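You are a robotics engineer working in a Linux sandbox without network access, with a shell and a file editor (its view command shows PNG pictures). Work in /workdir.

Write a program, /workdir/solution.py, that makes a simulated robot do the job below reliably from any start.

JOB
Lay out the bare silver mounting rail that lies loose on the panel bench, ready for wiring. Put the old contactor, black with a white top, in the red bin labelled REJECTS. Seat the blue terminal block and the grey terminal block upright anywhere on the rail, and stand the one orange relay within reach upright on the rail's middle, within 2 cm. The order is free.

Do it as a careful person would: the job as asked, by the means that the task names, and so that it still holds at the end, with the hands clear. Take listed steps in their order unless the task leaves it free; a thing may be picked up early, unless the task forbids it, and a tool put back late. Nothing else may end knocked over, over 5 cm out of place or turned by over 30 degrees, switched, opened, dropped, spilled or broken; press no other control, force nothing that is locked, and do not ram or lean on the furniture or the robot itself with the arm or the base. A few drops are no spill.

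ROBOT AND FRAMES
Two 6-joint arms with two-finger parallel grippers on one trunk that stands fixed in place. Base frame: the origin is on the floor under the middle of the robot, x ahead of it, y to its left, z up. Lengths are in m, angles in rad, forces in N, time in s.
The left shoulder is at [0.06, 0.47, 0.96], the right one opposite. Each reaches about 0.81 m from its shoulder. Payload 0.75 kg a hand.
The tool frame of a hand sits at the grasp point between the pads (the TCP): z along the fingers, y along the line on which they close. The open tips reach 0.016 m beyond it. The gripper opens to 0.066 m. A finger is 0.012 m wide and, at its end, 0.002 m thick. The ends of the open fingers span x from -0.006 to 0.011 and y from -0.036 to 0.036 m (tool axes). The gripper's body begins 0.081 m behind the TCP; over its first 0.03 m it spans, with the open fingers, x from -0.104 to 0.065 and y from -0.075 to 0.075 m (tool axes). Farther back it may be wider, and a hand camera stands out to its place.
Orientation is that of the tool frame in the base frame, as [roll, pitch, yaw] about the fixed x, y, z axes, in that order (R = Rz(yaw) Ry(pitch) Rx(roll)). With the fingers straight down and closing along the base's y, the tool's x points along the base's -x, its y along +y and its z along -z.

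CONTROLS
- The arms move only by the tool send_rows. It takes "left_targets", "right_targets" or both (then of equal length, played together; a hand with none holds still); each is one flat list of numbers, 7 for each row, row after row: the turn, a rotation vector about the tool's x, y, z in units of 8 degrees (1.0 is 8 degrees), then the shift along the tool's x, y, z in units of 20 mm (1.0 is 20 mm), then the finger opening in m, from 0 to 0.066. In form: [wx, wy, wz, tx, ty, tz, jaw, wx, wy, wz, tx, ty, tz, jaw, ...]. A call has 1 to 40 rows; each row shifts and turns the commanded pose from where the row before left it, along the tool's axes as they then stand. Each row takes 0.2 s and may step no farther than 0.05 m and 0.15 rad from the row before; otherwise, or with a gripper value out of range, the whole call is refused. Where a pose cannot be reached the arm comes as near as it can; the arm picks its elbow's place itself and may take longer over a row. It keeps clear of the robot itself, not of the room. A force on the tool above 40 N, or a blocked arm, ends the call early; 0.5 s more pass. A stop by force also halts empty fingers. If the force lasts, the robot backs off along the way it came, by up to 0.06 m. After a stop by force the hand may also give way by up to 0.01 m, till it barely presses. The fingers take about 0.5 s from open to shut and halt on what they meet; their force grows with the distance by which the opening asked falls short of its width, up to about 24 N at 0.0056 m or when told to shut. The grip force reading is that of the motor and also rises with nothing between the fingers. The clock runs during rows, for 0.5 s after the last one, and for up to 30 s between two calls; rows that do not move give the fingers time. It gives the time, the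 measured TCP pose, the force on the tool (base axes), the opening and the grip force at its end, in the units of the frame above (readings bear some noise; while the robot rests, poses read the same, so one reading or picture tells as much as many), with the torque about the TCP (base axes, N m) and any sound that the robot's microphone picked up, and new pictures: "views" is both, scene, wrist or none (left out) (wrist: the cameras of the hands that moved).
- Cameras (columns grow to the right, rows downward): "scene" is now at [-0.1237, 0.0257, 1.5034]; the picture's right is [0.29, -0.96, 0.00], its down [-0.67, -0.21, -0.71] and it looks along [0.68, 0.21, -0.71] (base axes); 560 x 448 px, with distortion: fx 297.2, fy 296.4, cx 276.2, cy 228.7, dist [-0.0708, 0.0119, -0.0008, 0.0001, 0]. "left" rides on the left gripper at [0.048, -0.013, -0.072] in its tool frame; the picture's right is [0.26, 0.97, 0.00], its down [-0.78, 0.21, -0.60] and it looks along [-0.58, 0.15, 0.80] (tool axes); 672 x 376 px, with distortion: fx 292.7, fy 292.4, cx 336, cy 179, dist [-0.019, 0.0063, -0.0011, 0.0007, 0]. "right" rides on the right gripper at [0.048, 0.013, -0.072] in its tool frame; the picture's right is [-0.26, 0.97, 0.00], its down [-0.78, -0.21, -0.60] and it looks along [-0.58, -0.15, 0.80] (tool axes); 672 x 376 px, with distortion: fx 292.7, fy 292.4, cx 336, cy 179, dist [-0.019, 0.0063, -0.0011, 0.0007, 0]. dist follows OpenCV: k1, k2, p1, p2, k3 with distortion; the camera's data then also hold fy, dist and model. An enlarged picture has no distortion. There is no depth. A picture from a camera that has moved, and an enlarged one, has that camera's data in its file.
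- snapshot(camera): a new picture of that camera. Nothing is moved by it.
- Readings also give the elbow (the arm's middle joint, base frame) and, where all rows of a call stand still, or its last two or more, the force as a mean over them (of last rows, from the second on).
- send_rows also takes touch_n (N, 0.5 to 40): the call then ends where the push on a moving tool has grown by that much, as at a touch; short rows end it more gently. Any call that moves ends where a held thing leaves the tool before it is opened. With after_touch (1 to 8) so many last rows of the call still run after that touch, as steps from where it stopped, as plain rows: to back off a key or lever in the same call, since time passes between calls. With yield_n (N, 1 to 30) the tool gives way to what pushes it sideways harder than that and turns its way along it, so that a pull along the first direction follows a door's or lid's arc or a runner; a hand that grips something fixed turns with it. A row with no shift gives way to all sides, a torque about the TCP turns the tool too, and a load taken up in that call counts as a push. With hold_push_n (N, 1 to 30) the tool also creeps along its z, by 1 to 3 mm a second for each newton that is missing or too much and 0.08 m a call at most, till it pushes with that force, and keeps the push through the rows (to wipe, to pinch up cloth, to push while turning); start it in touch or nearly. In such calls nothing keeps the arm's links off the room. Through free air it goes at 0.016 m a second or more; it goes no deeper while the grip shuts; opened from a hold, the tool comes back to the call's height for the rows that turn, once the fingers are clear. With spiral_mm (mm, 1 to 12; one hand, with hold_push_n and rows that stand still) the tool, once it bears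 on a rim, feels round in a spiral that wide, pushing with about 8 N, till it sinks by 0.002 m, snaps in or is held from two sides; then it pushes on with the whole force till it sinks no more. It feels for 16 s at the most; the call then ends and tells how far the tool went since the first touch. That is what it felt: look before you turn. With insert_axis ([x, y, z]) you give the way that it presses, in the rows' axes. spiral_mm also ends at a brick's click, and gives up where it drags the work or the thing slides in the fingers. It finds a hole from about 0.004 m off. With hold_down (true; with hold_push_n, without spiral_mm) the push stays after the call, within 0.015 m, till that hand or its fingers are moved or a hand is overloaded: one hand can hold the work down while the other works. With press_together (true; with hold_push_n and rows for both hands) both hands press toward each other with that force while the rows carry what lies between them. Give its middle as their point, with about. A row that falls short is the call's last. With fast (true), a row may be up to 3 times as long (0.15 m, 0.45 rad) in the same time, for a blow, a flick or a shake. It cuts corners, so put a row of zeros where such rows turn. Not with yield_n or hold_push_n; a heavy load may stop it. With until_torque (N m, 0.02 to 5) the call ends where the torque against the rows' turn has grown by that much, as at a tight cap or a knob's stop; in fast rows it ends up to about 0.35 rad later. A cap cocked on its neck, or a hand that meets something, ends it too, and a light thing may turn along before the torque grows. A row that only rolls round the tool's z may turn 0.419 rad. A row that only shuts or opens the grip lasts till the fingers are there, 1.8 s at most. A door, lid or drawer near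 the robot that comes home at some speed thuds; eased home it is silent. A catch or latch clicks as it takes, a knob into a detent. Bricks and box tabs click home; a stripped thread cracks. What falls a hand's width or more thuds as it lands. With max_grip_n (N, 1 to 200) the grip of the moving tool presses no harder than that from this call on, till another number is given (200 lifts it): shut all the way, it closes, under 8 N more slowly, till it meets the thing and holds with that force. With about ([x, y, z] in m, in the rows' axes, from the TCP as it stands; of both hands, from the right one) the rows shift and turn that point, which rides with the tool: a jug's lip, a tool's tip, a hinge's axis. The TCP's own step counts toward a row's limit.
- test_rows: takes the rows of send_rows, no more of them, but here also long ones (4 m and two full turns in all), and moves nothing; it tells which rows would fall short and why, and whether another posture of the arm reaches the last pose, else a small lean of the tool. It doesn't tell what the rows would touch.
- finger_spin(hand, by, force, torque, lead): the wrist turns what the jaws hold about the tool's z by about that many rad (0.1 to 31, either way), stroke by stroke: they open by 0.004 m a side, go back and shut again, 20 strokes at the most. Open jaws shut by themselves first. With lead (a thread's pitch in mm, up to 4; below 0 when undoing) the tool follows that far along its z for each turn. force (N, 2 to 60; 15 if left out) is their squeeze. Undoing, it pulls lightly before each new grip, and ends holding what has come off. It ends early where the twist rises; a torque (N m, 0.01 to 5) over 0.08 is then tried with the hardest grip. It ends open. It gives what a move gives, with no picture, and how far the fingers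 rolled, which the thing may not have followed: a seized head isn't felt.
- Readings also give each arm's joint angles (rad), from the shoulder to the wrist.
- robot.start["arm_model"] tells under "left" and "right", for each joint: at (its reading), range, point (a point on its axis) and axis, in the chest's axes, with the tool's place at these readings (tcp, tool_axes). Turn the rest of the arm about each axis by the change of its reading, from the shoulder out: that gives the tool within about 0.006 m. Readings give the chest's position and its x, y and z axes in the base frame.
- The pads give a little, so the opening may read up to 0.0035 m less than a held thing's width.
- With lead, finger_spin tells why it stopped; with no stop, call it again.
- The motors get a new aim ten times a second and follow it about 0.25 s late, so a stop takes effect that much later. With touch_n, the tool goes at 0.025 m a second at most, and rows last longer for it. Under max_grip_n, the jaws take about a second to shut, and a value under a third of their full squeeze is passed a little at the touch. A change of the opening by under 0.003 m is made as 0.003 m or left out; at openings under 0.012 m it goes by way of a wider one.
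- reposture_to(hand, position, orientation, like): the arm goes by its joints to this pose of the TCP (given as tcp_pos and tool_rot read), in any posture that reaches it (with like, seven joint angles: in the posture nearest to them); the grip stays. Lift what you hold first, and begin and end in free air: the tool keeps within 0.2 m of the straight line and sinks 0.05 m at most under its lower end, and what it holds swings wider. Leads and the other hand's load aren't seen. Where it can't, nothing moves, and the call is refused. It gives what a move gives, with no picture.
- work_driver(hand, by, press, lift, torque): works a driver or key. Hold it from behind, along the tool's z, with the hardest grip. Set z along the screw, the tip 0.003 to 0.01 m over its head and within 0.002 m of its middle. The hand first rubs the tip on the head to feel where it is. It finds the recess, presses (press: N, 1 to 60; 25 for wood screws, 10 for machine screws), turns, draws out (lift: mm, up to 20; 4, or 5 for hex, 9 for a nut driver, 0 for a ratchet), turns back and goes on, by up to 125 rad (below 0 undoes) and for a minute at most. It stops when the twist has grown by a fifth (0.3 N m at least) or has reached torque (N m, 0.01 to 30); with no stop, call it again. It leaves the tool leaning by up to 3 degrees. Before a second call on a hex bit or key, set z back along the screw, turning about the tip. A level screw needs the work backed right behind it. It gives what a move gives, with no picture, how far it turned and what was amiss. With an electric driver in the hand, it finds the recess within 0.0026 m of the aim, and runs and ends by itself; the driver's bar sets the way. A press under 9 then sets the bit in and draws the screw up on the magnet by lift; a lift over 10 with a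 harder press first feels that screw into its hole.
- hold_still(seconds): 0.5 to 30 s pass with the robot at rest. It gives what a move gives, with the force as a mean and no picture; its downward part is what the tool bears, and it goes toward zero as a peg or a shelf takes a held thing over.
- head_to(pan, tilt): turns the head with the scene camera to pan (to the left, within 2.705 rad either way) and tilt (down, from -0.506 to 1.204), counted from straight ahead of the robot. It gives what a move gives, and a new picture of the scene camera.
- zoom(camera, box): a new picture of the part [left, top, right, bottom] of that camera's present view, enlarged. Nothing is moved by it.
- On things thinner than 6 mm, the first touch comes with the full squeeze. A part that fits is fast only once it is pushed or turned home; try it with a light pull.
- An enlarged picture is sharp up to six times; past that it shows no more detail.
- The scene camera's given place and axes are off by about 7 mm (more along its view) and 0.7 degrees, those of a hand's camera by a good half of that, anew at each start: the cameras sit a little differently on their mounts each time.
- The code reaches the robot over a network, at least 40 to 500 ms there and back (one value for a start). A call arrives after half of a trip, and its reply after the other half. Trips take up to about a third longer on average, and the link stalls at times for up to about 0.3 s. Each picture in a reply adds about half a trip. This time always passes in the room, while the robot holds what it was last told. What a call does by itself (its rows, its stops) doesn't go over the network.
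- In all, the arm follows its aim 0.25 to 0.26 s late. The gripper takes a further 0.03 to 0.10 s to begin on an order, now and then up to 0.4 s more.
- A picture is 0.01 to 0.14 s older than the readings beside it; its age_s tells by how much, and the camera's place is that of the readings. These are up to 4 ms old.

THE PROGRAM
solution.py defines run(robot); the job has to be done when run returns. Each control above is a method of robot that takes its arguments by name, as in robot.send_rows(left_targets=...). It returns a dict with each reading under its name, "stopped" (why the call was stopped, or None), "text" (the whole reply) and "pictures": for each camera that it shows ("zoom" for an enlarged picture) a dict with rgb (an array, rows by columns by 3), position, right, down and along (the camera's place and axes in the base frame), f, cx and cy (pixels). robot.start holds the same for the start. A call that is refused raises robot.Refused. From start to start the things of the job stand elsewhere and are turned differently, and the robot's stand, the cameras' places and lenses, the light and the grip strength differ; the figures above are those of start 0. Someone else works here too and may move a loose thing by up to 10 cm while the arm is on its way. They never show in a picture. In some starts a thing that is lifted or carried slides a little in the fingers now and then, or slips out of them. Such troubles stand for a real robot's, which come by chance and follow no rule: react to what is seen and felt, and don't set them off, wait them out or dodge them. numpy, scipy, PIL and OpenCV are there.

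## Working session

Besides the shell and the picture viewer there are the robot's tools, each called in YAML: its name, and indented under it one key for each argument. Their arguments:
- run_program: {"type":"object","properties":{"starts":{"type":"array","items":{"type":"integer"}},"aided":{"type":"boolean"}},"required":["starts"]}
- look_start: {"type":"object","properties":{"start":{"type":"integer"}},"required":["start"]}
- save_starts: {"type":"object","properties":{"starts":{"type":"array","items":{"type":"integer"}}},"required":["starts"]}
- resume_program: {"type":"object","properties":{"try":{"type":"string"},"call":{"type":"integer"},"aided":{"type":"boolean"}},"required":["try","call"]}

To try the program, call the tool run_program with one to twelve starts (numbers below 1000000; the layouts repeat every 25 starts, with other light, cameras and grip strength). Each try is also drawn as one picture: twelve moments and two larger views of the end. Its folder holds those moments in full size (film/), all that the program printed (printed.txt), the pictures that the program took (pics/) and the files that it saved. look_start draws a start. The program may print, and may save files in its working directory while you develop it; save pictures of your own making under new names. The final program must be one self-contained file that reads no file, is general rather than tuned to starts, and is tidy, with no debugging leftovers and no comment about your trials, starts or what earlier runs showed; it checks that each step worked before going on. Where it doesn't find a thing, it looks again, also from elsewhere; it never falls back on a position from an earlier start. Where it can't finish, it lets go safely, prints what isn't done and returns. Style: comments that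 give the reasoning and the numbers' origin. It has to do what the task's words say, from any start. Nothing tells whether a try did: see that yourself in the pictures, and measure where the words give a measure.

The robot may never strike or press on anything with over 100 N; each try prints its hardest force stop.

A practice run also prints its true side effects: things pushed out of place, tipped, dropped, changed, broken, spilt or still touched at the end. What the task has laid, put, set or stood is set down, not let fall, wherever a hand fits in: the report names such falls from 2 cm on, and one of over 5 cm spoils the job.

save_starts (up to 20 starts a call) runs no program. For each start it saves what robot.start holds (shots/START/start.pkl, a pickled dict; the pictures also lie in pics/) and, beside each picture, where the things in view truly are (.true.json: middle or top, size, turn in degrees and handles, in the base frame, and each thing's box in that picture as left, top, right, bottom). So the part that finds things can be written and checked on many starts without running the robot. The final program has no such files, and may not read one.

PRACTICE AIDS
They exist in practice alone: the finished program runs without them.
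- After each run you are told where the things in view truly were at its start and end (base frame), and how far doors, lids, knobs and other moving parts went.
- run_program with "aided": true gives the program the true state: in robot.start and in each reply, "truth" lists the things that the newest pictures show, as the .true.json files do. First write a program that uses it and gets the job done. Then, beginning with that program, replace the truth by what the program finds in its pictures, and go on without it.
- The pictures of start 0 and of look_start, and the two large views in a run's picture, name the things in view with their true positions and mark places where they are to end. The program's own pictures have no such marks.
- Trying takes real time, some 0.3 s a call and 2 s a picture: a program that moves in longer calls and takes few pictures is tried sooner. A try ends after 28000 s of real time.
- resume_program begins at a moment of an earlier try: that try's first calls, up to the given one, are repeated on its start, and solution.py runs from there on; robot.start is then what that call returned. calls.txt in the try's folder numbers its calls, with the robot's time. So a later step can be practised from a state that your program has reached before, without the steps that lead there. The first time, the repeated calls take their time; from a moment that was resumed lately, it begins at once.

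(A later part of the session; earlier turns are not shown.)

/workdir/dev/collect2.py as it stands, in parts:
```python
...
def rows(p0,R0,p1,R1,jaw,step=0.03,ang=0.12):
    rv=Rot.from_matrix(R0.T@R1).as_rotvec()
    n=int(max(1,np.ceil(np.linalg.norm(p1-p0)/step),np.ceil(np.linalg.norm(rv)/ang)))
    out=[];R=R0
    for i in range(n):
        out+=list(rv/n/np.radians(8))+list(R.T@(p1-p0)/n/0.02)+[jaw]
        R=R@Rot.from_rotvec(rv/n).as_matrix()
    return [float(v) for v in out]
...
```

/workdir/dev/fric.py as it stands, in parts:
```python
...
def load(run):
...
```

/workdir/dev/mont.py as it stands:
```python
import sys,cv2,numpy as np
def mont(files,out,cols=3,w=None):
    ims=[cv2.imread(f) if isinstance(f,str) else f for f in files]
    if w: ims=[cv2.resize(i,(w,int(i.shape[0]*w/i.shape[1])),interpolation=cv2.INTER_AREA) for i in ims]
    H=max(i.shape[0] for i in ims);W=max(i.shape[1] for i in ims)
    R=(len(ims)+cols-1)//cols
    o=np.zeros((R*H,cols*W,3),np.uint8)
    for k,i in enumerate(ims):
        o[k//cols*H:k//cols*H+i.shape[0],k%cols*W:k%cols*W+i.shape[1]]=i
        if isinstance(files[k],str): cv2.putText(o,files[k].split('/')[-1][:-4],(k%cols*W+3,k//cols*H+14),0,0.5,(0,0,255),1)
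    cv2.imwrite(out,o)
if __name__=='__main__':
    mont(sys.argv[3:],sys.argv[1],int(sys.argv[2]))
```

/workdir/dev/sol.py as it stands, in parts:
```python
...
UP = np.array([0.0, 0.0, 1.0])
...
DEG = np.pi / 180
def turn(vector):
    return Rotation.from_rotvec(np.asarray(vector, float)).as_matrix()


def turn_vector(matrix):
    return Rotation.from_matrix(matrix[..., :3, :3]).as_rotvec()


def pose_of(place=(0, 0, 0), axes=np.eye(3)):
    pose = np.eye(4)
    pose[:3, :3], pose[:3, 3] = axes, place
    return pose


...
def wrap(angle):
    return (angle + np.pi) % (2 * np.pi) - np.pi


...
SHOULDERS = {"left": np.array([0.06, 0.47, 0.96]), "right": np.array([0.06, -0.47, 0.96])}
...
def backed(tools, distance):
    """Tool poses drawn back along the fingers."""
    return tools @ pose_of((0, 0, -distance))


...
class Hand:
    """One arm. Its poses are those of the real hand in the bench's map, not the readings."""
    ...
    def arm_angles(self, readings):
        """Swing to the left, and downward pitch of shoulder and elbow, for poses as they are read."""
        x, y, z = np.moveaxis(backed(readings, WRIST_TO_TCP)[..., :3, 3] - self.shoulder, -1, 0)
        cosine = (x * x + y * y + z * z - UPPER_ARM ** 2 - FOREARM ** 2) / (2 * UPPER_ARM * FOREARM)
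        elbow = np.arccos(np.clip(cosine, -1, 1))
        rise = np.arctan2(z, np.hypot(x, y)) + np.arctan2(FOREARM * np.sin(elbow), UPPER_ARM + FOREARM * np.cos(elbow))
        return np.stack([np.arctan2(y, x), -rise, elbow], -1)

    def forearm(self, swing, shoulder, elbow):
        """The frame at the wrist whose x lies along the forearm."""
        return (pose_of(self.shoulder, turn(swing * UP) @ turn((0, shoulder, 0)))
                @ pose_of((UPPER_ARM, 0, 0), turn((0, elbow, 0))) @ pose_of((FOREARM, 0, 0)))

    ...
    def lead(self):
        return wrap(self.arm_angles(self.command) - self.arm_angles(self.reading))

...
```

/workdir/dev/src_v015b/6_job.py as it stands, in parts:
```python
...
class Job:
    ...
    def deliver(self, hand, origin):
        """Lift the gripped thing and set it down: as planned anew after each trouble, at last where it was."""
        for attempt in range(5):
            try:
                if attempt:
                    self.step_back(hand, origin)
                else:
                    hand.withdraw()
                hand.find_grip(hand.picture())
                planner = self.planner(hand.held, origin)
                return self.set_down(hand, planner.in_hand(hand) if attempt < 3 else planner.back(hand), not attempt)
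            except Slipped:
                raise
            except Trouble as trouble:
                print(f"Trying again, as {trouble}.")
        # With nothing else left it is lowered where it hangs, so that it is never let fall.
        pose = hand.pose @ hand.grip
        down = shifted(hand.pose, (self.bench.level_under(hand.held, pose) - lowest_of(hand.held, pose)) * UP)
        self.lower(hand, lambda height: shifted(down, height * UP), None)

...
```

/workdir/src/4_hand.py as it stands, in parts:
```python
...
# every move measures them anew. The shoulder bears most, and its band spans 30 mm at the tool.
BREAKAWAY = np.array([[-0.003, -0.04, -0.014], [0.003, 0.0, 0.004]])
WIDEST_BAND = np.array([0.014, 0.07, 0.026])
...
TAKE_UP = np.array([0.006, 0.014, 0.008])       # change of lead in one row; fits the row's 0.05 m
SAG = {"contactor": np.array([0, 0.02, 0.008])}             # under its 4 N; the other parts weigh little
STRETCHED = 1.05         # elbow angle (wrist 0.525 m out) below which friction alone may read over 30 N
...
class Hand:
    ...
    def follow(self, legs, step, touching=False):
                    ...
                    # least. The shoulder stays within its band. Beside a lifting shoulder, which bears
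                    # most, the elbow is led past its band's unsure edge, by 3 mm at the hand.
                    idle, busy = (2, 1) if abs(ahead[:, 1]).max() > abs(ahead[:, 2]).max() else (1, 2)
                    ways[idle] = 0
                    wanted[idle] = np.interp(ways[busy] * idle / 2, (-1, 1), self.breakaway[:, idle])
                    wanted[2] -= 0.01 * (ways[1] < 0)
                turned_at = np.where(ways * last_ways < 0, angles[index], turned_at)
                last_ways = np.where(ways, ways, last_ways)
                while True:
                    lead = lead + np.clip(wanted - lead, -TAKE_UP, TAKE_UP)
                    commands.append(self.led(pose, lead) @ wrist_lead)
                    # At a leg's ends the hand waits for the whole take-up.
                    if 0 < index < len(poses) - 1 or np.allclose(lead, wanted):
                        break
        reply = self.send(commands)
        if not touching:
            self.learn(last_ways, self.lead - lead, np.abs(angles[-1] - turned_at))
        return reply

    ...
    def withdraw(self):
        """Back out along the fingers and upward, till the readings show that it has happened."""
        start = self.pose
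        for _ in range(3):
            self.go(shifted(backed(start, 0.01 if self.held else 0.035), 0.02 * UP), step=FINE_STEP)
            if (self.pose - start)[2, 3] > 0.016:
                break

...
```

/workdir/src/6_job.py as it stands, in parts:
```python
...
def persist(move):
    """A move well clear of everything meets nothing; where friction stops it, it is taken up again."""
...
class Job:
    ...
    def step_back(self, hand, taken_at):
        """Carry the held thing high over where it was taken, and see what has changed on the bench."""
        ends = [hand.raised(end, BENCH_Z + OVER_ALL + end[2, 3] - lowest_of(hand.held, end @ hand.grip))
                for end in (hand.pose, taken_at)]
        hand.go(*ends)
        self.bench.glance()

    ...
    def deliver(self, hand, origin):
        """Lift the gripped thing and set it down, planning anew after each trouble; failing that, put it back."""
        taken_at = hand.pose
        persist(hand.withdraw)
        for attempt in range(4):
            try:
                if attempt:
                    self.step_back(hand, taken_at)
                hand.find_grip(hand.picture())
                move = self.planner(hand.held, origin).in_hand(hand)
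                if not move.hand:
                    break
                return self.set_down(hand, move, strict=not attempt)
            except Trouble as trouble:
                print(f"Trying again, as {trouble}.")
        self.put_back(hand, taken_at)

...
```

```bash
cd /workdir/dev && cat > t15.py <<'E'
# joint torques (from the force reading) against the leads
from util import *
def table(run,side):
    st,J=pickle.load(open(f'{run}/rows.pkl','rb'))
    h=Hand.__new__(Hand); h.shoulder=SHOULDERS[side]
    rd=lambda r:pose_of(r[side+'_tcp_pos'],Rotation.from_euler('xyz',r[side+'_tool_rot']).as_matrix())
    cmd=rd(st); out=[]
    for i,(k,r) in enumerate(J):
        if k.get('hand')==side: cmd=pose_of(k['position'],Rotation.from_euler('xyz',k['orientation']).as_matrix())
        elif side+'_targets' in k:
            for row in np.reshape(k[side+'_targets'],(-1,7)): cmd=cmd@pose_of(row[3:6]*.02,turn(row[:3]*8*DEG))
        else: continue
        if r['stopped'] or 'out of reach' in r['text']: continue
        T=rd(r); a=h.arm_angles(T); lead=wrap(h.arm_angles(cmd)-a)
        ax=turn(a[0]*UP)[:,1]; F=np.array(r[side+'_force']); M=np.array(r[side+'_moment'])
        tq=lambda p: ax@(M+np.cross(T[:3,3]-p,F))
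        W=backed(T,0.2)[:3,3]
        fl=inv(h.forearm(*a))@T; fc=inv(h.forearm(*h.arm_angles(cmd)))@cmd
        wl=turn_vector(fc@inv(fl))
        out.append((i,r[side+'_width'],a[2],*lead[1:]*1e3,wl[1]*1e3,tq(h.shoulder),tq(np.array(r[side+'_elbow'])),tq(W),norm(F)))
    return np.array(out)
if __name__=='__main__':
    np.set_printoptions(precision=2,suppress=True,linewidth=170,threshold=100000)
    A=table('../runs/'+sys.argv[1],sys.argv[2])
    print('call width el  leadsh leadel leadw  tsh tel tw F'); print(A[(A[:,0]>=int(sys.argv[3]))&(A[:,0]<=int(sys.argv[4]))])
    for j in(0,1,2):
        X=np.column_stack([A[:,3+j],np.ones(len(A))]); c=np.linalg.lstsq(X,A[:,6+j],rcond=None)[0]; print(c*[1e3,1],(A[:,6+j]-X@c).std())
E
python3 t15.py 016_start144 left 8 75
```

```text
call width el  leadsh leadel leadw  tsh tel tw F
[[  9.     0.07   0.94 -25.79 -14.41   4.69   2.17   2.27   0.06   9.37]
 [ 10.     0.07   0.74 -29.29 -13.71  -2.05   2.45   2.17   0.65   6.62]
 [ 11.     0.07   0.7   -2.28  -6.65   0.04  -2.67  -1.82  -0.43   5.1 ]
 [ 12.     0.07   0.92  -5.39   2.87  -8.91  -4.06  -3.1   -0.99   7.22]
 [ 13.     0.07   0.92  -5.7    1.73  -7.46  -3.44  -2.65  -0.81   6.34]
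 [ 14.     0.07   0.88  -4.31  -5.05  -5.1   -1.81   0.17   0.52   7.57]
 [ 15.     0.07   0.88  -6.27  -3.49  -7.04  -1.81   0.55   0.72   9.59]
 [ 16.     0.07   0.77 -19.09   0.47  -5.32  -1.98  -2.69  -1.28   9.45]
 [ 17.     0.07   0.79 -11.03   2.77 -13.81  -2.33   0.42   1.01  10.92]
 [ 18.     0.07   0.76 -33.46 -11.68   1.11   3.38   3.98   1.85  12.58]
 [ 19.     0.07   0.81 -27.05   1.54  -7.95  -1.24  -3.19  -1.71  14.6 ]
 [ 20.     0.07   0.78 -40.8   -9.01  -5.52   3.32   3.24   1.34   8.84]
 [ 21.     0.07   0.77 -41.07  -6.17  -6.27   4.14   3.74   1.49   9.53]
 [ 22.     0.07   0.7  -33.66  -9.97  -4.18   3.21   3.77   1.78  12.68]
 [ 23.     0.07   0.61 -14.13   5.64 -16.36  -2.17  -0.35   0.53   6.88]
 [ 24.     0.07   0.61 -14.67   4.92 -13.78  -2.46  -0.62   0.4    6.6 ]
 [ 25.     0.04   0.61 -15.07   5.    -8.78  -0.72   2.01   1.79  16.73]
 [ 27.     0.04   0.62 -51.19  -8.36  -5.09   5.37   4.43   1.79  11.3 ]
 [ 29.     0.04   0.61 -51.7  -11.49   0.19   1.76  -2.76  -2.65  26.44]
 [ 31.     0.04   0.61 -50.98  -7.23  -8.64   6.61   5.63   2.43  14.58]
 [ 33.     0.04   0.59 -51.71  -9.93  -5.74   2.95  -0.63  -1.43  17.35]
 [ 35.     0.04   0.59 -52.    -6.13 -10.14   6.58   5.69   2.52  15.02]
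 [ 37.     0.04   0.58 -52.21  -6.18 -11.03   5.45   4.38   1.85  10.67]
 [ 38.     0.07   0.58 -52.5   -3.54  -6.65   1.6   -1.47  -1.77  16.97]
 [ 39.     0.07   0.62 -52.28 -10.14  -2.41   4.89   3.17   0.85   7.82]
 [ 40.     0.07   0.66 -54.36 -14.53  -2.69   5.04   2.8    0.6    7.76]
 [ 41.     0.07   0.69 -30.37   1.34  -3.51  -2.09  -4.18  -2.63  17.85]
 [ 42.     0.07   0.68 -48.97  -9.85   3.16   2.29  -1.04  -2.05  13.64]
 [ 43.     0.07   0.79 -14.92   2.6    3.37  -1.86  -2.84  -1.57   9.83]
 [ 44.     0.07   0.99 -25.13  -5.15  -1.46   0.79   0.2   -0.3    2.78]
 [ 45.     0.07   1.18   1.3  -14.94   4.68   0.82   4.21   2.13  16.43]
 [ 46.     0.07   1.13  -1.76 -12.3  -12.88   0.68   4.53   3.09  16.94]
 [ 47.     0.07   1.31  -2.46  -1.94  -2.12  -3.22  -2.73  -0.85   6.28]
 [ 48.     0.07   1.32  -2.42  -3.8   -0.29  -3.04  -2.36  -0.68   5.7 ]
 [ 49.     0.07   1.05  -6.2   -3.59 -11.02  -2.22   0.46   0.85   9.48]
 [ 50.     0.07   1.05  -6.09  -4.14 -10.58  -1.88   0.7    0.93   9.37]
 [ 51.     0.07   0.98  -5.14  -3.61  -1.85  -3.42  -2.6   -0.79   6.1 ]
 [ 52.     0.07   0.98  -4.97  -4.96  -0.67  -3.44  -2.58  -0.78   6.16]
 [ 53.     0.07   0.93 -16.93 -13.19   1.86   1.43   4.02   2.24  16.3 ]
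 [ 54.     0.07   0.86  -6.53  -5.28  -1.33  -3.22  -1.58  -0.17   5.64]
 [ 55.     0.07   0.85  -5.78  -3.69  -1.07  -2.52  -0.61   0.13   6.69]
 [ 56.     0.07   0.85  -5.34  -5.55   0.34  -2.31  -0.5    0.12   6.41]
 [ 57.     0.04   0.85  -6.37  -6.06   1.49  -2.85  -0.38   0.32   9.06]
 [ 58.     0.04   0.84 -71.84 -13.15  -1.31   8.01   3.47   0.41  14.87]
 [ 59.     0.04   0.87 -32.63  -7.4   -4.74   0.76  -1.44  -0.93  11.05]
 [ 60.     0.04   0.87 -32.8   -7.77  -4.2    0.75  -0.88  -0.54   8.01]
 [ 61.     0.04   0.8  -33.29   2.18 -14.78  -0.79  -2.84  -1.76  13.33]
 [ 62.     0.04   0.88 -42.1   -8.68 -12.64   5.53   5.96   2.67  15.45]
 [ 63.     0.04   0.95 -10.21  -6.03 -10.9   -1.93  -1.68  -0.48   4.55]
 [ 64.     0.04   0.96 -10.13  -7.86  -9.15  -1.51  -1.25  -0.31   3.45]
 [ 65.     0.04   0.98 -13.56  -1.28  -9.13  -1.65  -1.62  -0.48   4.6 ]
 [ 66.     0.04   0.99 -13.61  -5.82  -5.75  -0.77  -1.09  -0.34   4.  ]
 [ 67.     0.04   1.02 -24.29   0.43 -16.1   -0.18  -0.92  -0.35   4.68]
 [ 68.     0.04   1.02 -24.31  -0.24 -15.42  -0.2   -0.56  -0.11   2.87]
 [ 69.     0.04   1.05  -9.29   6.76 -16.31  -3.45  -2.6   -0.72   6.28]
 [ 70.     0.04   1.05  -9.13   5.05 -13.42  -3.25  -2.39  -0.64   5.9 ]
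 [ 71.     0.04   1.03  -9.71  -0.15  -7.49  -2.62  -2.    -0.56   4.94]
 [ 72.     0.04   1.04   0.67  -0.69  -4.97  -5.32  -3.55  -0.96   8.93]
 [ 73.     0.04   1.03   0.08   0.36  -5.1   -5.11  -2.6   -0.33   9.31]
 [ 74.     0.07   1.04   0.68  -1.4   -3.22  -0.2    0.48   0.23   3.21]
 [ 75.     0.07   1.11 -50.53   2.38   0.57   2.05  -3.2   -2.42  20.73]]
[-116.22   -2.28] 1.792737789633258
[-323.62   -1.42] 2.138397479274875
[-34.07   0.01] 1.5231380635493343
```

```bash
cd /workdir/dev && cat > t16.py <<'E'
from util import *
np.set_printoptions(precision=2,suppress=True,linewidth=170,threshold=100000)
for run in ['016_start144','016_start141','015_start115','015_start111']:
  st,J=pickle.load(open(f'../runs/{run}/rows.pkl','rb'))
  for side in SHOULDERS:
    R=[r for k,r in J if side+'_targets' in k]
    T=np.array([pose_of(r[side+'_tcp_pos'],Rotation.from_euler('xyz',r[side+'_tool_rot']).as_matrix()) for r in R])
    q=np.array([r[side+'_joint angles'] for r in R]); ch=np.array([r['chest position'] for r in R])
    w=backed(T,0.2)[:,:3,3]-SHOULDERS[side]; d=norm(w,axis=1)
    m=q[:,3]<1.3
    X=np.column_stack([np.ones(len(q)),np.cos(q[:,3]),np.sin(q[:,3])])[m]
    c=np.linalg.lstsq(X,d[m]**2,rcond=None)[0]; res=(d[m]-np.sqrt(X@c))*1e3
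    X2=np.column_stack([X,w[m]/d[m,None],T[m,:3,2]*w[m]/d[m,None]@np.ones(3), np.einsum('ij,ij->i',T[m,:3,0],w[m]),np.einsum('ij,ij->i',T[m,:3,1],w[m])])
    c2=np.linalg.lstsq(X2,d[m]**2,rcond=None)[0]; res2=(d[m]-np.sqrt(X2@c2))*1e3
    print(run,side,m.sum(),c,'off',np.arctan2(c[2],c[1]).round(3),'res mm',res.std().round(2),res2.std().round(2),'chest sd',ch.std(0)*1e3)
    if run[-3:]=='144' and side=='left': print(res[:60])
E
python3 t16.py
```

```text
016_start144 left 82 [0.18 0.18 0.04] off 0.215 res mm 0.18 0.16 chest sd [0.05 0.01 0.  ]
[-0.03  0.17  0.11 -0.3   0.2   0.32 -0.11  0.09  0.04  0.04 -0.15 -0.25 -0.04 -0.06 -0.24  0.06 -0.01 -0.18  0.29  0.03 -0.19  0.01  0.09 -0.12  0.07 -0.03  0.12 -0.05
  0.02 -0.02  0.29  0.03 -0.06 -0.16 -0.21 -0.22 -0.12  0.08 -0.15 -0.22 -0.16  0.04 -0.01 -0.14  0.13 -0.08 -0.06  0.08  0.   -0.1  -0.2   0.03  0.07  0.04 -0.04  0.27
 -0.14 -0.41  0.52  0.2 ]
016_start144 right 46 [0.18 0.18 0.04] off 0.201 res mm 0.2 0.16 chest sd [0.03 0.02 0.  ]
016_start141 left 96 [0.18 0.18 0.04] off 0.206 res mm 0.19 0.16 chest sd [0.04 0.01 0.  ]
016_start141 right 47 [0.18 0.18 0.03] off 0.191 res mm 0.17 0.14 chest sd [0.03 0.01 0.  ]
015_start115 left 102 [0.19 0.18 0.03] off 0.19 res mm 0.2 0.16 chest sd [0.06 0.02 0.  ]
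015_start115 right 115 [0.18 0.18 0.03] off 0.192 res mm 0.22 0.19 chest sd [0.05 0.01 0.  ]
015_start111 left 73 [0.19 0.18 0.03] off 0.186 res mm 0.18 0.16 chest sd [0.04 0.01 0.  ]
015_start111 right 77 [0.18 0.18 0.04] off 0.197 res mm 0.22 0.19 chest sd [0.03 0.02 0.  ]
```

```bash
cd /workdir/dev && cat > t17.py <<'E'
from t15 import *
np.set_printoptions(precision=1,suppress=True,linewidth=170)
for run in sorted(glob.glob('../runs/01[1256]_*')):
  for side in SHOULDERS:
    try: A=table(run,side)
    except Exception as e: continue
    if len(A)<20: continue
    A=A[(A[:,2]<1.2)]
    if len(A)<10: continue
    ld=(A[:,1]>0.0405)&(A[:,1]<0.046)&(np.abs(np.round(A[:,1],4)-0.0425)<0.003)
    f=lambda B:(np.percentile(B[:,3],[3,90]),np.percentile(B[:,6]-B[:,8],[3,97]),np.percentile(B[:,7]-B[:,8],[3,97]))
    print(run[8:],side[0],'free',*f(A[~ld]),*(('load',ld.sum(),*f(A[ld])) if ld.sum()>6 else ()))
E
python3 t17.py
```

```text
011_start12 l free [-48.9   4.8] [-2.5  4.9] [-1.8  2.5]
011_start23 l free [-31.5  -2.5] [-1.2  3.7] [-1.3  2.7] load 19 [-51.    3.3] [-3.   6.1] [-4.3  3.8]
011_start23 r free [-48.4  15. ] [-5.   5.2] [-3.8  2.4]
011_start5 l free [-43.4   6.2] [-3.6  4. ] [-3.2  2.4] load 15 [-55.2  -5.7] [-3.4  7.1] [-2.8  3.7]
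011_start5 r free [-48.4  10.5] [-2.6  4.8] [-2.1  2.6]
012_start107 l free [-69.7 459.3] [-3.5  4.7] [-2.7  2.5] load 17 [-134.4  302.7] [-2.3  7.4] [-1.5  3.7]
012_start107 r free [-37.1  17.8] [-3.4  5.2] [-2.4  2.2]
012_start111 l free [-582.6 1020.3] [-3.1  4.7] [-1.9  2.2] load 41 [-622.2 1129.4] [-3.4 10.1] [-2.3  3.6]
012_start111 r free [-51.5   7. ] [-3.5  5.7] [-2.7  2.9]
012_start114 l free [-134.4   10.5] [-2.5  2.2] [-2.1  2.3]
012_start114 r free [-45.2  13.7] [-3.6  5.2] [-2.7  2.5]
012_start115 l free [-46.8   6.4] [-4.9  4.9] [-4.2  2.4]
012_start115 r free [-1503.1     0. ] [-3.8  4.9] [-3.6  2.9] load 12 [-1473.1   -62.1] [-2.7  7.4] [-0.7  3.9]
012_start116 l free [-219.   58.] [-4.1  5.5] [-2.5  2.5]
012_start116 r free [-44.2  12.2] [-5.6  5.4] [-4.5  2.8]
012_start119 l free [-279.     6.6] [-3.   4.9] [-1.9  2.2] load 14 [-356.5  311.6] [-3.6  9.5] [-1.   3.7]
012_start120 l free [-133.9  269. ] [-3.4  5.1] [-2.6  2.4]
012_start120 r free [-291.2   83.7] [-5.5  4.5] [-4.2  2.4]
012_start121 l free [-29.    7.7] [-2.6  2.6] [-2.   2.4] load 15 [-63.2   3.6] [-5.5  7.1] [-5.1  3.4]
012_start121 r free [-30.3   7.6] [-3.4  3.2] [-2.7  2.5]
012_start37 l free [-42.5   6. ] [-2.8  4.9] [-2.   2.3]
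015_start111 l free [-56.4  -2.7] [-3.2  5.3] [-2.   2.3] load 14 [-70.8  -9.6] [-2.9  7.3] [-2.   3.5]
015_start111 r free [-53.4   0.4] [-5.2  4.9] [-3.8  2.6]
015_start115 l free [-54.9  -0.3] [-4.1  4.5] [-3.7  2.4] load 38 [-62.9 -11.6] [-2.2  6.8] [-2.8  3. ]
015_start115 r free [-85.6  -6.7] [-2.8  5. ] [-2.4  2.9] load 20 [-98.9 -38.1] [-6.5  7. ] [-4.6  3.3]
015_start119 l free [-48.1   1.8] [-2.9  4. ] [-2.   2.3] load 34 [-67.4  -5.3] [-4.2  7.5] [-1.9  2.5]
015_start119 r free [-53.1   5.6] [-9.   4.5] [-4.9  2.5]
015_start120 l free [-54.   -3.1] [-3.1  5.1] [-2.2  2.7] load 15 [-72.5 -11. ] [-2.9  7.4] [-0.8  3.9]
015_start120 r free [-36.8   1.7] [-4.  4.] [-2.4  2.3]
016_start141 l free [-58.3  -3.6] [-3.1  5.2] [-2.5  2.6] load 13 [-65.6 -10.3] [-2.9  7. ] [-1.3  2.9]
016_start141 r free [-48.9   0.5] [-3.5  4.6] [-2.   2.7]
016_start144 l free [-54.3   0.7] [-3.3  4.6] [-2.1  2.3] load 24 [-58.3  -7.2] [-4.5  5.4] [-2.4  3.2]
016_start144 r free [-37.4   4. ] [-3.1  4.6] [-3.9  2.5]
```

```bash
cd /workdir && python3 - <<'E'
def sub(f, a, b, n=1):
    s=open(f).read(); assert s.count(a)==n, (f, a, s.count(a)); open(f,'w').write(s.replace(a,b))
H='src/4_hand.py'; J='src/6_job.py'; P='src/5_plan.py'; B='src/3_bench.py'
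sub(H,'BREAKAWAY = np.array([[-0.003, -0.04, -0.014], [0.003, 0.0, 0.004]])','BREAKAWAY = np.array([[-0.003, -0.045, -0.014], [0.003, -0.002, 0.004]])')
sub(H,'''SAG = {"contactor": np.array([0, 0.02, 0.008])}             # under its 4 N; the other parts weigh little''',
'''SAG = {"contactor": np.array([[0, 0.02, 0.008], [0, 0.008, 0.004]])}    # shift under its 4 N; the rest are light''')
sub(H,'''                while True:
                    lead = lead + np.clip(wanted - lead, -TAKE_UP, TAKE_UP)
''','''                while True:
                    change = np.clip(wanted - lead, -TAKE_UP, TAKE_UP)
                    # The elbow crosses its narrow band at once, so it waits for the shoulder to get half way.
                    short_of_half = np.sign(change[1]) * (self.breakaway[:, 1].mean() - lead[1] - change[1]) > 0.004
                    if angles[index, 2] < STRETCHED and change[1] * change[2] > 1e-9 and short_of_half:
                        change[2] = 0
                    lead = lead + change
''')
sub(J,'''        persist(hand.withdraw)
        for attempt in range(4):
            try:
                if attempt:
                    self.step_back(hand, taken_at)
''','''        for attempt in range(5):
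            try:
                if attempt:
                    self.step_back(hand, taken_at)
                else:
                    hand.withdraw()
''')
E
dev/build.sh; grep -n "while True" -B16 -A14 src/4_hand.py
```

```text
275-            angles = self.arm_angles(poses)
276-            for index, pose in enumerate(poses):
277-                ahead = angles[index:] - angles[index]
278-                ahead[np.abs(ahead) < 0.0015] = 0              # under a millimetre is no reason to reverse
279-                ways = np.sign(ahead[(ahead != 0).argmax(0), joints])
280-                wanted = np.where(ways, self.breakaway[(ways > 0).astype(int), joints], wanted)
281-                if angles[index, 2] < STRETCHED and ways[1] != ways[2]:
282-                    # The joint that waits leans the same way as the other, which makes the force read
283-                    # least. The shoulder stays within its band. Beside a lifting shoulder, which bears
284-                    # most, the elbow is led past its band's unsure edge, by 3 mm at the hand.
285-                    idle, busy = (2, 1) if abs(ahead[:, 1]).max() > abs(ahead[:, 2]).max() else (1, 2)
286-                    ways[idle] = 0
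287-                    wanted[idle] = np.interp(ways[busy] * idle / 2, (-1, 1), self.breakaway[:, idle])
288-                    wanted[2] -= 0.01 * (ways[1] < 0)
289-                turned_at = np.where(ways * last_ways < 0, angles[index], turned_at)
290-                last_ways = np.where(ways, ways, last_ways)
291:                while True:
292-                    change = np.clip(wanted - lead, -TAKE_UP, TAKE_UP)
293-                    # The elbow crosses its narrow band at once, so it waits for the shoulder to get half way.
294-                    short_of_half = np.sign(change[1]) * (self.breakaway[:, 1].mean() - lead[1] - change[1]) > 0.004
295-                    if angles[index, 2] < STRETCHED and change[1] * change[2] > 1e-9 and short_of_half:
296-                        change[2] = 0
297-                    lead = lead + change
298-                    commands.append(self.led(pose, lead) @ wrist_lead)
299-                    # At a leg's ends the hand waits for the whole take-up.
300-                    if 0 < index < len(poses) - 1 or np.allclose(lead, wanted):
301-                        break
302-        reply = self.send(commands)
303-        if not touching:
304-            self.learn(last_ways, self.lead - lead, np.abs(angles[-1] - turned_at))
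305-        return reply
```

run_program:
  starts: [200,201,202,203,204,206,207,208,209,210,215,220]

```text
start 200: the program ran to its end; ended at 560 s after 141 calls; force stops 0; side effects: none; picture: runs/017_start200/film.png
truly, at the start (base frame, m): contactor middle [0.431, -0.065, 0.9], turned -135.0 degrees; terminal block middle [0.308, 0.068, 0.882], turned 128.0 degrees; mounting rail middle [0.491, -0.02, 0.864], turned -56.0 degrees; terminal block middle [0.599, -0.121, 0.882], turned 148.0 degrees; relay middle [0.492, -0.13, 0.887], turned 74.0 degrees; picking bin middle [0.651, 0.287, 0.895], turned 102.0 degrees
truly, at the end (base frame, m): contactor middle [0.628, 0.284, 0.903], turned -80.0 degrees; terminal block middle [0.452, 0.039, 0.889], turned 34.0 degrees; mounting rail middle [0.491, -0.02, 0.864], turned -56.0 degrees; terminal block middle [0.531, -0.077, 0.889], turned -146.0 degrees; relay middle [0.491, -0.019, 0.895], turned 34.0 degrees
truly, parts that move: top panel bench drawer slides from 0 (shut) to 540 (open) mm: 0 at the start, 0 to 0 on the way, 0 at the end; marker printer print button slides from 0 (shut) to 4 (open) mm: -0 at the start, -0 to -0 on the way, -0 at the end; marker printer power switch turns from 0 (shut) to 50 (open) degrees: -0 at the start, -0 to -0 on the way, -0 at the end; second panel bench drawer slides from 0 (shut) to 540 (open) mm: 0 at the start, 0 to 0 on the way, 0 at the end
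Done: the contactor is in the bin, and the relay and both blocks stand on the rail.

start 201: the program ran to its end; ended at 598 s after 159 calls; force stops 0; side effects: none; picture: runs/017_start201/film.png
truly, at the start (base frame, m): contactor middle [0.373, -0.191, 0.9], turned -124.0 degrees; terminal block middle [0.414, 0.002, 0.882], turned 103.0 degrees; mounting rail middle [0.399, -0.092, 0.864], turned 123.0 degrees; terminal block middle [0.672, -0.105, 0.882], turned -73.0 degrees; relay middle [0.586, -0.203, 0.887], turned 116.0 degrees
truly, at the end (base frame, m): contactor middle [0.701, 0.217, 0.903], turned -20.0 degrees; terminal block middle [0.44, -0.152, 0.889], turned 34.0 degrees; mounting rail middle [0.399, -0.092, 0.864], turned 123.0 degrees; terminal block middle [0.357, -0.029, 0.889], turned 33.0 degrees; relay middle [0.4, -0.09, 0.895], turned 124.0 degrees
truly, parts that move: top panel bench drawer slides from 0 (shut) to 540 (open) mm: 0 at the start, 0 to 0 on the way, 0 at the end; marker printer print button slides from 0 (shut) to 4 (open) mm: -0 at the start, -0 to -0 on the way, -0 at the end; marker printer power switch turns from 0 (shut) to 50 (open) degrees: -0 at the start, -0 to -0 on the way, -0 at the end; second panel bench drawer slides from 0 (shut) to 540 (open) mm: 0 at the start, 0 to 0 on the way, 0 at the end
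Done: the contactor is in the bin, and the relay and both blocks stand on the rail.

start 202: the program ran to its end; ended at 1051 s after 235 calls; force stops 1, the hardest at 40 N; side effects: none; picture: runs/017_start202/film.png
truly, at the start (base frame, m): contactor middle [0.571, -0.023, 0.9], turned 118.0 degrees; rejects bin top [0.704, 0.15, 0.863], turned 134.0 degrees; terminal block middle [0.332, -0.054, 0.882], turned 38.0 degrees; mounting rail middle [0.465, 0.008, 0.864], turned 43.0 degrees; terminal block middle [0.693, -0.199, 0.882], turned -169.0 degrees; relay middle [0.611, -0.267, 0.887], turned -111.0 degrees
truly, at the end (base frame, m): contactor middle [0.703, 0.159, 0.903], turned 134.0 degrees; rejects bin top [0.704, 0.15, 0.863], turned 134.0 degrees; terminal block middle [0.517, 0.054, 0.889], turned 133.0 degrees; mounting rail middle [0.465, 0.008, 0.864], turned 43.0 degrees; terminal block middle [0.414, -0.039, 0.889], turned -46.0 degrees; relay middle [0.463, 0.007, 0.895], turned -47.0 degrees
truly, parts that move: top panel bench drawer slides from 0 (shut) to 540 (open) mm: 0 at the start, 0 to 0 on the way, 0 at the end; marker printer print button slides from 0 (shut) to 4 (open) mm: -0 at the start, -0 to -0 on the way, -0 at the end; marker printer power switch turns from 0 (shut) to 50 (open) degrees: -0 at the start, -0 to -0 on the way, -0 at the end; second panel bench drawer slides from 0 (shut) to 540 (open) mm: 0 at the start, 0 to 0 on the way, 0 at the end
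Trying again, as the left arm was stopped.
Trying again, as the contactor has slid too far in the fingers.
Trying again, as the contactor could not be lined up.
Done: the contactor is in the bin, and the relay and both blocks stand on the rail.

start 203: the program ran to its end; ended at 794 s after 187 calls; force stops 0; side effects: none; picture: runs/017_start203/film.png
truly, at the start (base frame, m): contactor middle [0.508, -0.169, 0.9], turned 124.0 degrees; rejects bin top [0.662, 0.187, 0.863], turned -110.0 degrees; terminal block middle [0.346, -0.071, 0.882], turned -121.0 degrees; mounting rail middle [0.481, -0.021, 0.864], turned -144.0 degrees; terminal block middle [0.643, -0.071, 0.882], turned -178.0 degrees; relay middle [0.525, -0.371, 0.887], turned 88.0 degrees
truly, at the end (base frame, m): contactor middle [0.629, 0.204, 0.903], turned 174.0 degrees; terminal block middle [0.541, 0.018, 0.889], turned -54.0 degrees; mounting rail middle [0.481, -0.021, 0.864], turned -144.0 degrees; terminal block middle [0.423, -0.06, 0.889], turned -54.0 degrees; relay middle [0.483, -0.021, 0.895], turned 127.0 degrees
truly, parts that move: top panel bench drawer slides from 0 (shut) to 540 (open) mm: 0 at the start, 0 to 0 on the way, 0 at the end; marker printer print button slides from 0 (shut) to 4 (open) mm: -0 at the start, -0 to -0 on the way, -0 at the end; second panel bench drawer slides from 0 (shut) to 540 (open) mm: 0 at the start, 0 to 0 on the way, 0 at the end; marker printer power switch turns from 0 (shut) to 50 (open) degrees: -0 at the start, -0 to -0 on the way, -0 at the end
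Done: the contactor is in the bin, and the relay and both blocks stand on the rail.

start 204: the program ran to its end; ended at 680 s after 177 calls; force stops 0; side effects: none; picture: runs/017_start204/film.png
truly, at the start (base frame, m): contactor middle [0.471, -0.124, 0.9], turned -135.0 degrees; rejects bin top [0.573, 0.229, 0.863], turned -24.0 degrees; terminal block middle [0.421, 0.013, 0.882], turned -14.0 degrees; mounting rail middle [0.453, -0.057, 0.864], turned -135.0 degrees; terminal block middle [0.608, -0.256, 0.882], turned -168.0 degrees; relay middle [0.616, -0.152, 0.887], turned 142.0 degrees; picking bin middle [0.573, 0.229, 0.895], turned -24.0 degrees
truly, at the end (base frame, m): contactor middle [0.583, 0.245, 0.903], turned -114.0 degrees; rejects bin top [0.573, 0.229, 0.863], turned -24.0 degrees; terminal block middle [0.503, -0.009, 0.889], turned -45.0 degrees; mounting rail middle [0.453, -0.057, 0.864], turned -135.0 degrees; terminal block middle [0.405, -0.107, 0.889], turned 135.0 degrees; relay middle [0.454, -0.054, 0.895], turned 136.0 degrees
truly, parts that move: top panel bench drawer slides from 0 (shut) to 540 (open) mm: 0 at the start, 0 to 0 on the way, 0 at the end; marker printer print button slides from 0 (shut) to 4 (open) mm: -0 at the start, -0 to -0 on the way, -0 at the end; marker printer power switch turns from 0 (shut) to 50 (open) degrees: -0 at the start, -0 to -0 on the way, -0 at the end; second panel bench drawer slides from 0 (shut) to 540 (open) mm: 0 at the start, 0 to 0 on the way, 0 at the end
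Trying again, as the bin is not where it was.
Done: the contactor is in the bin, and the relay and both blocks stand on the rail.

start 206: the program ran to its end; ended at 542 s after 136 calls; force stops 0; side effects: none; picture: runs/017_start206/film.png
truly, at the start (base frame, m): contactor middle [0.515, 0.014, 0.9], turned -67.0 degrees; terminal block middle [0.487, 0.203, 0.882], turned 1.0 degrees; mounting rail middle [0.467, 0.057, 0.864], turned -135.0 degrees; terminal block middle [0.602, -0.063, 0.882], turned -63.0 degrees; relay middle [0.579, -0.187, 0.887], turned 59.0 degrees
truly, at the end (base frame, m): contactor middle [0.7, 0.339, 0.903], turned -15.0 degrees; terminal block middle [0.519, 0.105, 0.889], turned -45.0 degrees; mounting rail middle [0.468, 0.057, 0.864], turned -135.0 degrees; terminal block middle [0.42, 0.01, 0.889], turned -46.0 degrees; relay middle [0.469, 0.058, 0.895], turned 44.0 degrees
truly, parts that move: top panel bench drawer slides from 0 (shut) to 540 (open) mm: 0 at the start, 0 to 0 on the way, 0 at the end; marker printer print button slides from 0 (shut) to 4 (open) mm: -0 at the start, -0 to -0 on the way, -0 at the end; second panel bench drawer slides from 0 (shut) to 540 (open) mm: 0 at the start, 0 to 0 on the way, 0 at the end; marker printer power switch turns from 0 (shut) to 50 (open) degrees: -0 at the start, -0 to -0 on the way, -0 at the end
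Done: the contactor is in the bin, and the relay and both blocks stand on the rail.

start 207: the program ran to its end; ended at 815 s after 192 calls; force stops 5, the hardest at 40 N; side effects: none; picture: runs/017_start207/film.png
truly, at the start (base frame, m): contactor middle [0.426, -0.112, 0.9], turned 79.0 degrees; terminal block middle [0.474, 0.125, 0.882], turned 113.0 degrees; mounting rail middle [0.37, -0.013, 0.864], turned 37.0 degrees; terminal block middle [0.574, 0.011, 0.882], turned -90.0 degrees; relay middle [0.629, -0.076, 0.887], turned -63.0 degrees
truly, at the end (base frame, m): contactor middle [0.693, 0.223, 0.903], turned 134.0 degrees; terminal block middle [0.314, -0.056, 0.889], turned 126.0 degrees; mounting rail middle [0.37, -0.013, 0.864], turned 37.0 degrees; terminal block middle [0.428, 0.026, 0.889], turned -54.0 degrees; relay middle [0.368, -0.013, 0.895], turned 36.0 degrees
truly, parts that move: top panel bench drawer slides from 0 (shut) to 540 (open) mm: 0 at the start, 0 to 0 on the way, 0 at the end; marker printer print button slides from 0 (shut) to 4 (open) mm: -0 at the start, -0 to -0 on the way, -0 at the end; marker printer power switch turns from 0 (shut) to 50 (open) degrees: -0 at the start, -0 to -0 on the way, -0 at the end; second panel bench drawer slides from 0 (shut) to 540 (open) mm: 0 at the start, 0 to 0 on the way, 0 at the end
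Trying again, as the left arm was stopped.
Trying again, as the left arm was stopped.
Trying again, as the left arm was stopped.
Trying again, as the left arm was stopped.
Trying again, as the left arm was stopped.
Done: the contactor is in the bin, and the relay and both blocks stand on the rail.

start 208: the program ran to its end; ended at 637 s after 178 calls; force stops 0; side effects: none; picture: runs/017_start208/film.png
truly, at the start (base frame, m): contactor middle [0.515, -0.007, 0.9], turned 146.0 degrees; terminal block middle [0.373, 0.052, 0.882], turned 16.0 degrees; mounting rail middle [0.359, -0.043, 0.864], turned 133.0 degrees; terminal block middle [0.659, -0.093, 0.882], turned 7.0 degrees; relay middle [0.53, -0.092, 0.887], turned 81.0 degrees; picking bin middle [0.616, 0.241, 0.895], turned 9.0 degrees
truly, at the end (base frame, m): contactor middle [0.602, 0.236, 0.903], turned -170.0 degrees; terminal block middle [0.409, -0.093, 0.889], turned 43.0 degrees; mounting rail middle [0.359, -0.042, 0.864], turned 133.0 degrees; terminal block middle [0.313, 0.009, 0.889], turned 42.0 degrees; relay middle [0.365, -0.04, 0.895], turned 44.0 degrees
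truly, parts that move: top panel bench drawer slides from 0 (shut) to 540 (open) mm: 0 at the start, 0 to 0 on the way, 0 at the end; second panel bench drawer slides from 0 (shut) to 540 (open) mm: 0 at the start, 0 to 0 on the way, 0 at the end; marker printer power switch turns from 0 (shut) to 50 (open) degrees: -0 at the start, -0 to -0 on the way, -0 at the end; marker printer print button slides from 0 (shut) to 4 (open) mm: -0 at the start, -0 to -0 on the way, -0 at the end
Trying again, as the rail is not where it was.
Done: the contactor is in the bin, and the relay and both blocks stand on the rail.

start 209: the program ran to its end; ended at 652 s after 150 calls; force stops 0; side effects: none; picture: runs/017_start209/film.png
truly, at the start (base frame, m): contactor middle [0.463, -0.117, 0.9], turned -135.0 degrees; rejects bin top [0.703, 0.221, 0.863], turned -40.0 degrees; terminal block middle [0.272, -0.018, 0.882], turned -90.0 degrees; mounting rail middle [0.501, 0.05, 0.864], turned -29.0 degrees; terminal block middle [0.48, -0.032, 0.882], turned -64.0 degrees; relay middle [0.575, -0.24, 0.887], turned -6.0 degrees
truly, at the end (base frame, m): contactor middle [0.689, 0.2, 0.903], turned -132.0 degrees; terminal block middle [0.565, 0.017, 0.889], turned -117.0 degrees; mounting rail middle [0.502, 0.051, 0.864], turned -29.0 degrees; terminal block middle [0.442, 0.081, 0.889], turned -119.0 degrees; relay middle [0.507, 0.05, 0.895], turned 61.0 degrees
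truly, parts that move: top panel bench drawer slides from 0 (shut) to 540 (open) mm: 0 at the start, 0 to 0 on the way, 0 at the end; marker printer print button slides from 0 (shut) to 4 (open) mm: -0 at the start, -0 to -0 on the way, -0 at the end; marker printer power switch turns from 0 (shut) to 50 (open) degrees: -0 at the start, -0 to -0 on the way, -0 at the end; second panel bench drawer slides from 0 (shut) to 540 (open) mm: 0 at the start, 0 to 0 on the way, 0 at the end
Done: the contactor is in the bin, and the relay and both blocks stand on the rail.

start 210: the program ran to its end; ended at 3322 s after 929 calls; force stops 4, the hardest at 40 N; side effects: relay tipped; picture: runs/017_start210/film.png
truly, at the start (base frame, m): contactor middle [0.511, -0.144, 0.9], turned -153.0 degrees; terminal block middle [0.518, 0.204, 0.882], turned 97.0 degrees; mounting rail middle [0.41, -0.018, 0.864], turned -15.0 degrees; terminal block middle [0.62, 0.101, 0.882], turned 99.0 degrees; relay middle [0.536, -0.24, 0.887], turned 6.0 degrees
truly, at the end (base frame, m): contactor middle [0.75, 0.31, 0.903], turned -30.0 degrees; terminal block middle [0.343, -0.005, 0.889], turned 75.0 degrees; mounting rail middle [0.41, -0.019, 0.864], turned -15.0 degrees; terminal block middle [0.446, -0.133, 0.882], turned -140.0 degrees; relay middle [0.63, -0.152, 0.878], turned -140.0 degrees
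truly, parts that move: top panel bench drawer slides from 0 (shut) to 540 (open) mm: 0 at the start, 0 to 0 on the way, 0 at the end; marker printer print button slides from 0 (shut) to 4 (open) mm: -0 at the start, -0 to -0 on the way, -0 at the end; marker printer power switch turns from 0 (shut) to 50 (open) degrees: -0 at the start, -0 to -0 on the way, -0 at the end; second panel bench drawer slides from 0 (shut) to 540 (open) mm: 0 at the start, 0 to 0 on the way, 0 at the end
Looking again, as the contactor slipped out.
Trying again, as the left arm was stopped.
Trying again, as the left arm was stopped.
Trying again, as the left arm was stopped.
Trying again, as the left arm was stopped.
Trying again, as the grey block has slid too far in the fingers.
Trying again, as the relay could not be lined up.
Trying again, as the rail is not where it was.
Trying again, as the relay could not be lined up.
Looking again, as the relay slipped out.
Not done: the relay is not on the rail.
Not done: the grey block is not on the rail.
Not done: the blue block is not on the rail.

start 215: the program ran to its end; ended at 3390 s after 734 calls; force stops 11, the hardest at 40 N; side effects: new contactor was dropped, not set down; contactor was let fall 15 cm into its place; picture: runs/017_start215/film.png
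truly, at the start (base frame, m): contactor middle [0.608, -0.075, 0.9], turned -107.0 degrees; terminal block middle [0.44, 0.147, 0.882], turned 116.0 degrees; mounting rail middle [0.453, 0.018, 0.864], turned 155.0 degrees; terminal block middle [0.641, 0.12, 0.882], turned 88.0 degrees; relay middle [0.553, -0.139, 0.887], turned -53.0 degrees
truly, at the end (base frame, m): contactor middle [0.786, 0.432, 0.901], turned 140.0 degrees; terminal block middle [0.395, -0.044, 0.882], turned 158.0 degrees; mounting rail middle [0.453, 0.019, 0.864], turned 155.0 degrees; terminal block middle [0.392, 0.047, 0.889], turned 65.0 degrees; relay middle [0.454, 0.018, 0.895], turned -24.0 degrees
truly, parts that move: top panel bench drawer slides from 0 (shut) to 540 (open) mm: 0 at the start, 0 to 0 on the way, 0 at the end; marker printer print button slides from 0 (shut) to 4 (open) mm: -0 at the start, -0 to -0 on the way, -0 at the end; marker printer power switch turns from 0 (shut) to 50 (open) degrees: -0 at the start, -0 to -0 on the way, -0 at the end; second panel bench drawer slides from 0 (shut) to 540 (open) mm: 0 at the start, 0 to 0 on the way, 0 at the end
Trying again, as the left arm was stopped.
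Trying again, as the left arm was stopped.
Trying again, as the left arm was stopped.
Trying again, as the left arm was stopped.
Trying again, as the left arm was stopped.
Going on, though the left arm was stopped.
Going on, though the left arm was stopped.
Going on, though the left arm was stopped.
Going on, though the left arm was stopped.
Going on, though the left arm was stopped.
Looking again, as the left arm was stopped.
Looking again, as the contactor is not where it was.
Looking again, as the contactor is not where it was.
Looking again, as the contactor is not where it was.
Looking again, as the contactor is not where it was.
Looking again, as the contactor is not where it was.
Looking again, as the contactor is not where it was.
Looking again, as the contactor is not where it was.
Looking again, as the contactor is not where it was.
Looking again, as the contactor is not where it was.
Looking again, as the contactor is not where it was.
Looking again, as the contactor is not where it was.
Looking again, as the contactor is not where it was.
Looking again, as the contactor is not where it was.
Looking again, as the contactor is not where it was.
Looking again, as the contactor is not where it was.
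Looking again, as the contactor is not where it was.
Looking again, as the contactor is not where it was.
Looking again, as the contactor is not where it was.
Looking again, as the contactor is not where it was.
Not done: the contactor is not in the bin.
Not done: the blue block is not on the rail.

start 220: the program ran to its end; ended at 805 s after 202 calls; force stops 1, the hardest at 40 N; side effects: none; picture: runs/017_start220/film.png
truly, at the start (base frame, m): contactor middle [0.612, -0.177, 0.9], turned 147.0 degrees; terminal block middle [0.594, 0.082, 0.882], turned -32.0 degrees; mounting rail middle [0.511, -0.024, 0.864], turned -134.0 degrees; terminal block middle [0.637, 0.005, 0.882], turned -12.0 degrees; relay middle [0.535, -0.322, 0.887], turned -114.0 degrees
truly, at the end (base frame, m): contactor middle [0.686, 0.18, 0.903], turned 172.0 degrees; terminal block middle [0.56, 0.026, 0.889], turned -45.0 degrees; mounting rail middle [0.511, -0.024, 0.864], turned -134.0 degrees; terminal block middle [0.468, -0.084, 0.889], turned -44.0 degrees; relay middle [0.507, -0.027, 0.895], turned -44.0 degrees
truly, parts that move: top panel bench drawer slides from 0 (shut) to 540 (open) mm: 0 at the start, 0 to 0 on the way, 0 at the end; marker printer print button slides from 0 (shut) to 4 (open) mm: -0 at the start, -0 to -0 on the way, -0 at the end; marker printer power switch turns from 0 (shut) to 50 (open) degrees: -0 at the start, -0 to -0 on the way, -0 at the end; second panel bench drawer slides from 0 (shut) to 540 (open) mm: 0 at the start, 0 to 0 on the way, 0 at the end
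Looking again, as the grey block is farther than it seemed.
Trying again, as the left arm was stopped.
Done: the contactor is in the bin, and the relay and both blocks stand on the rail.
```

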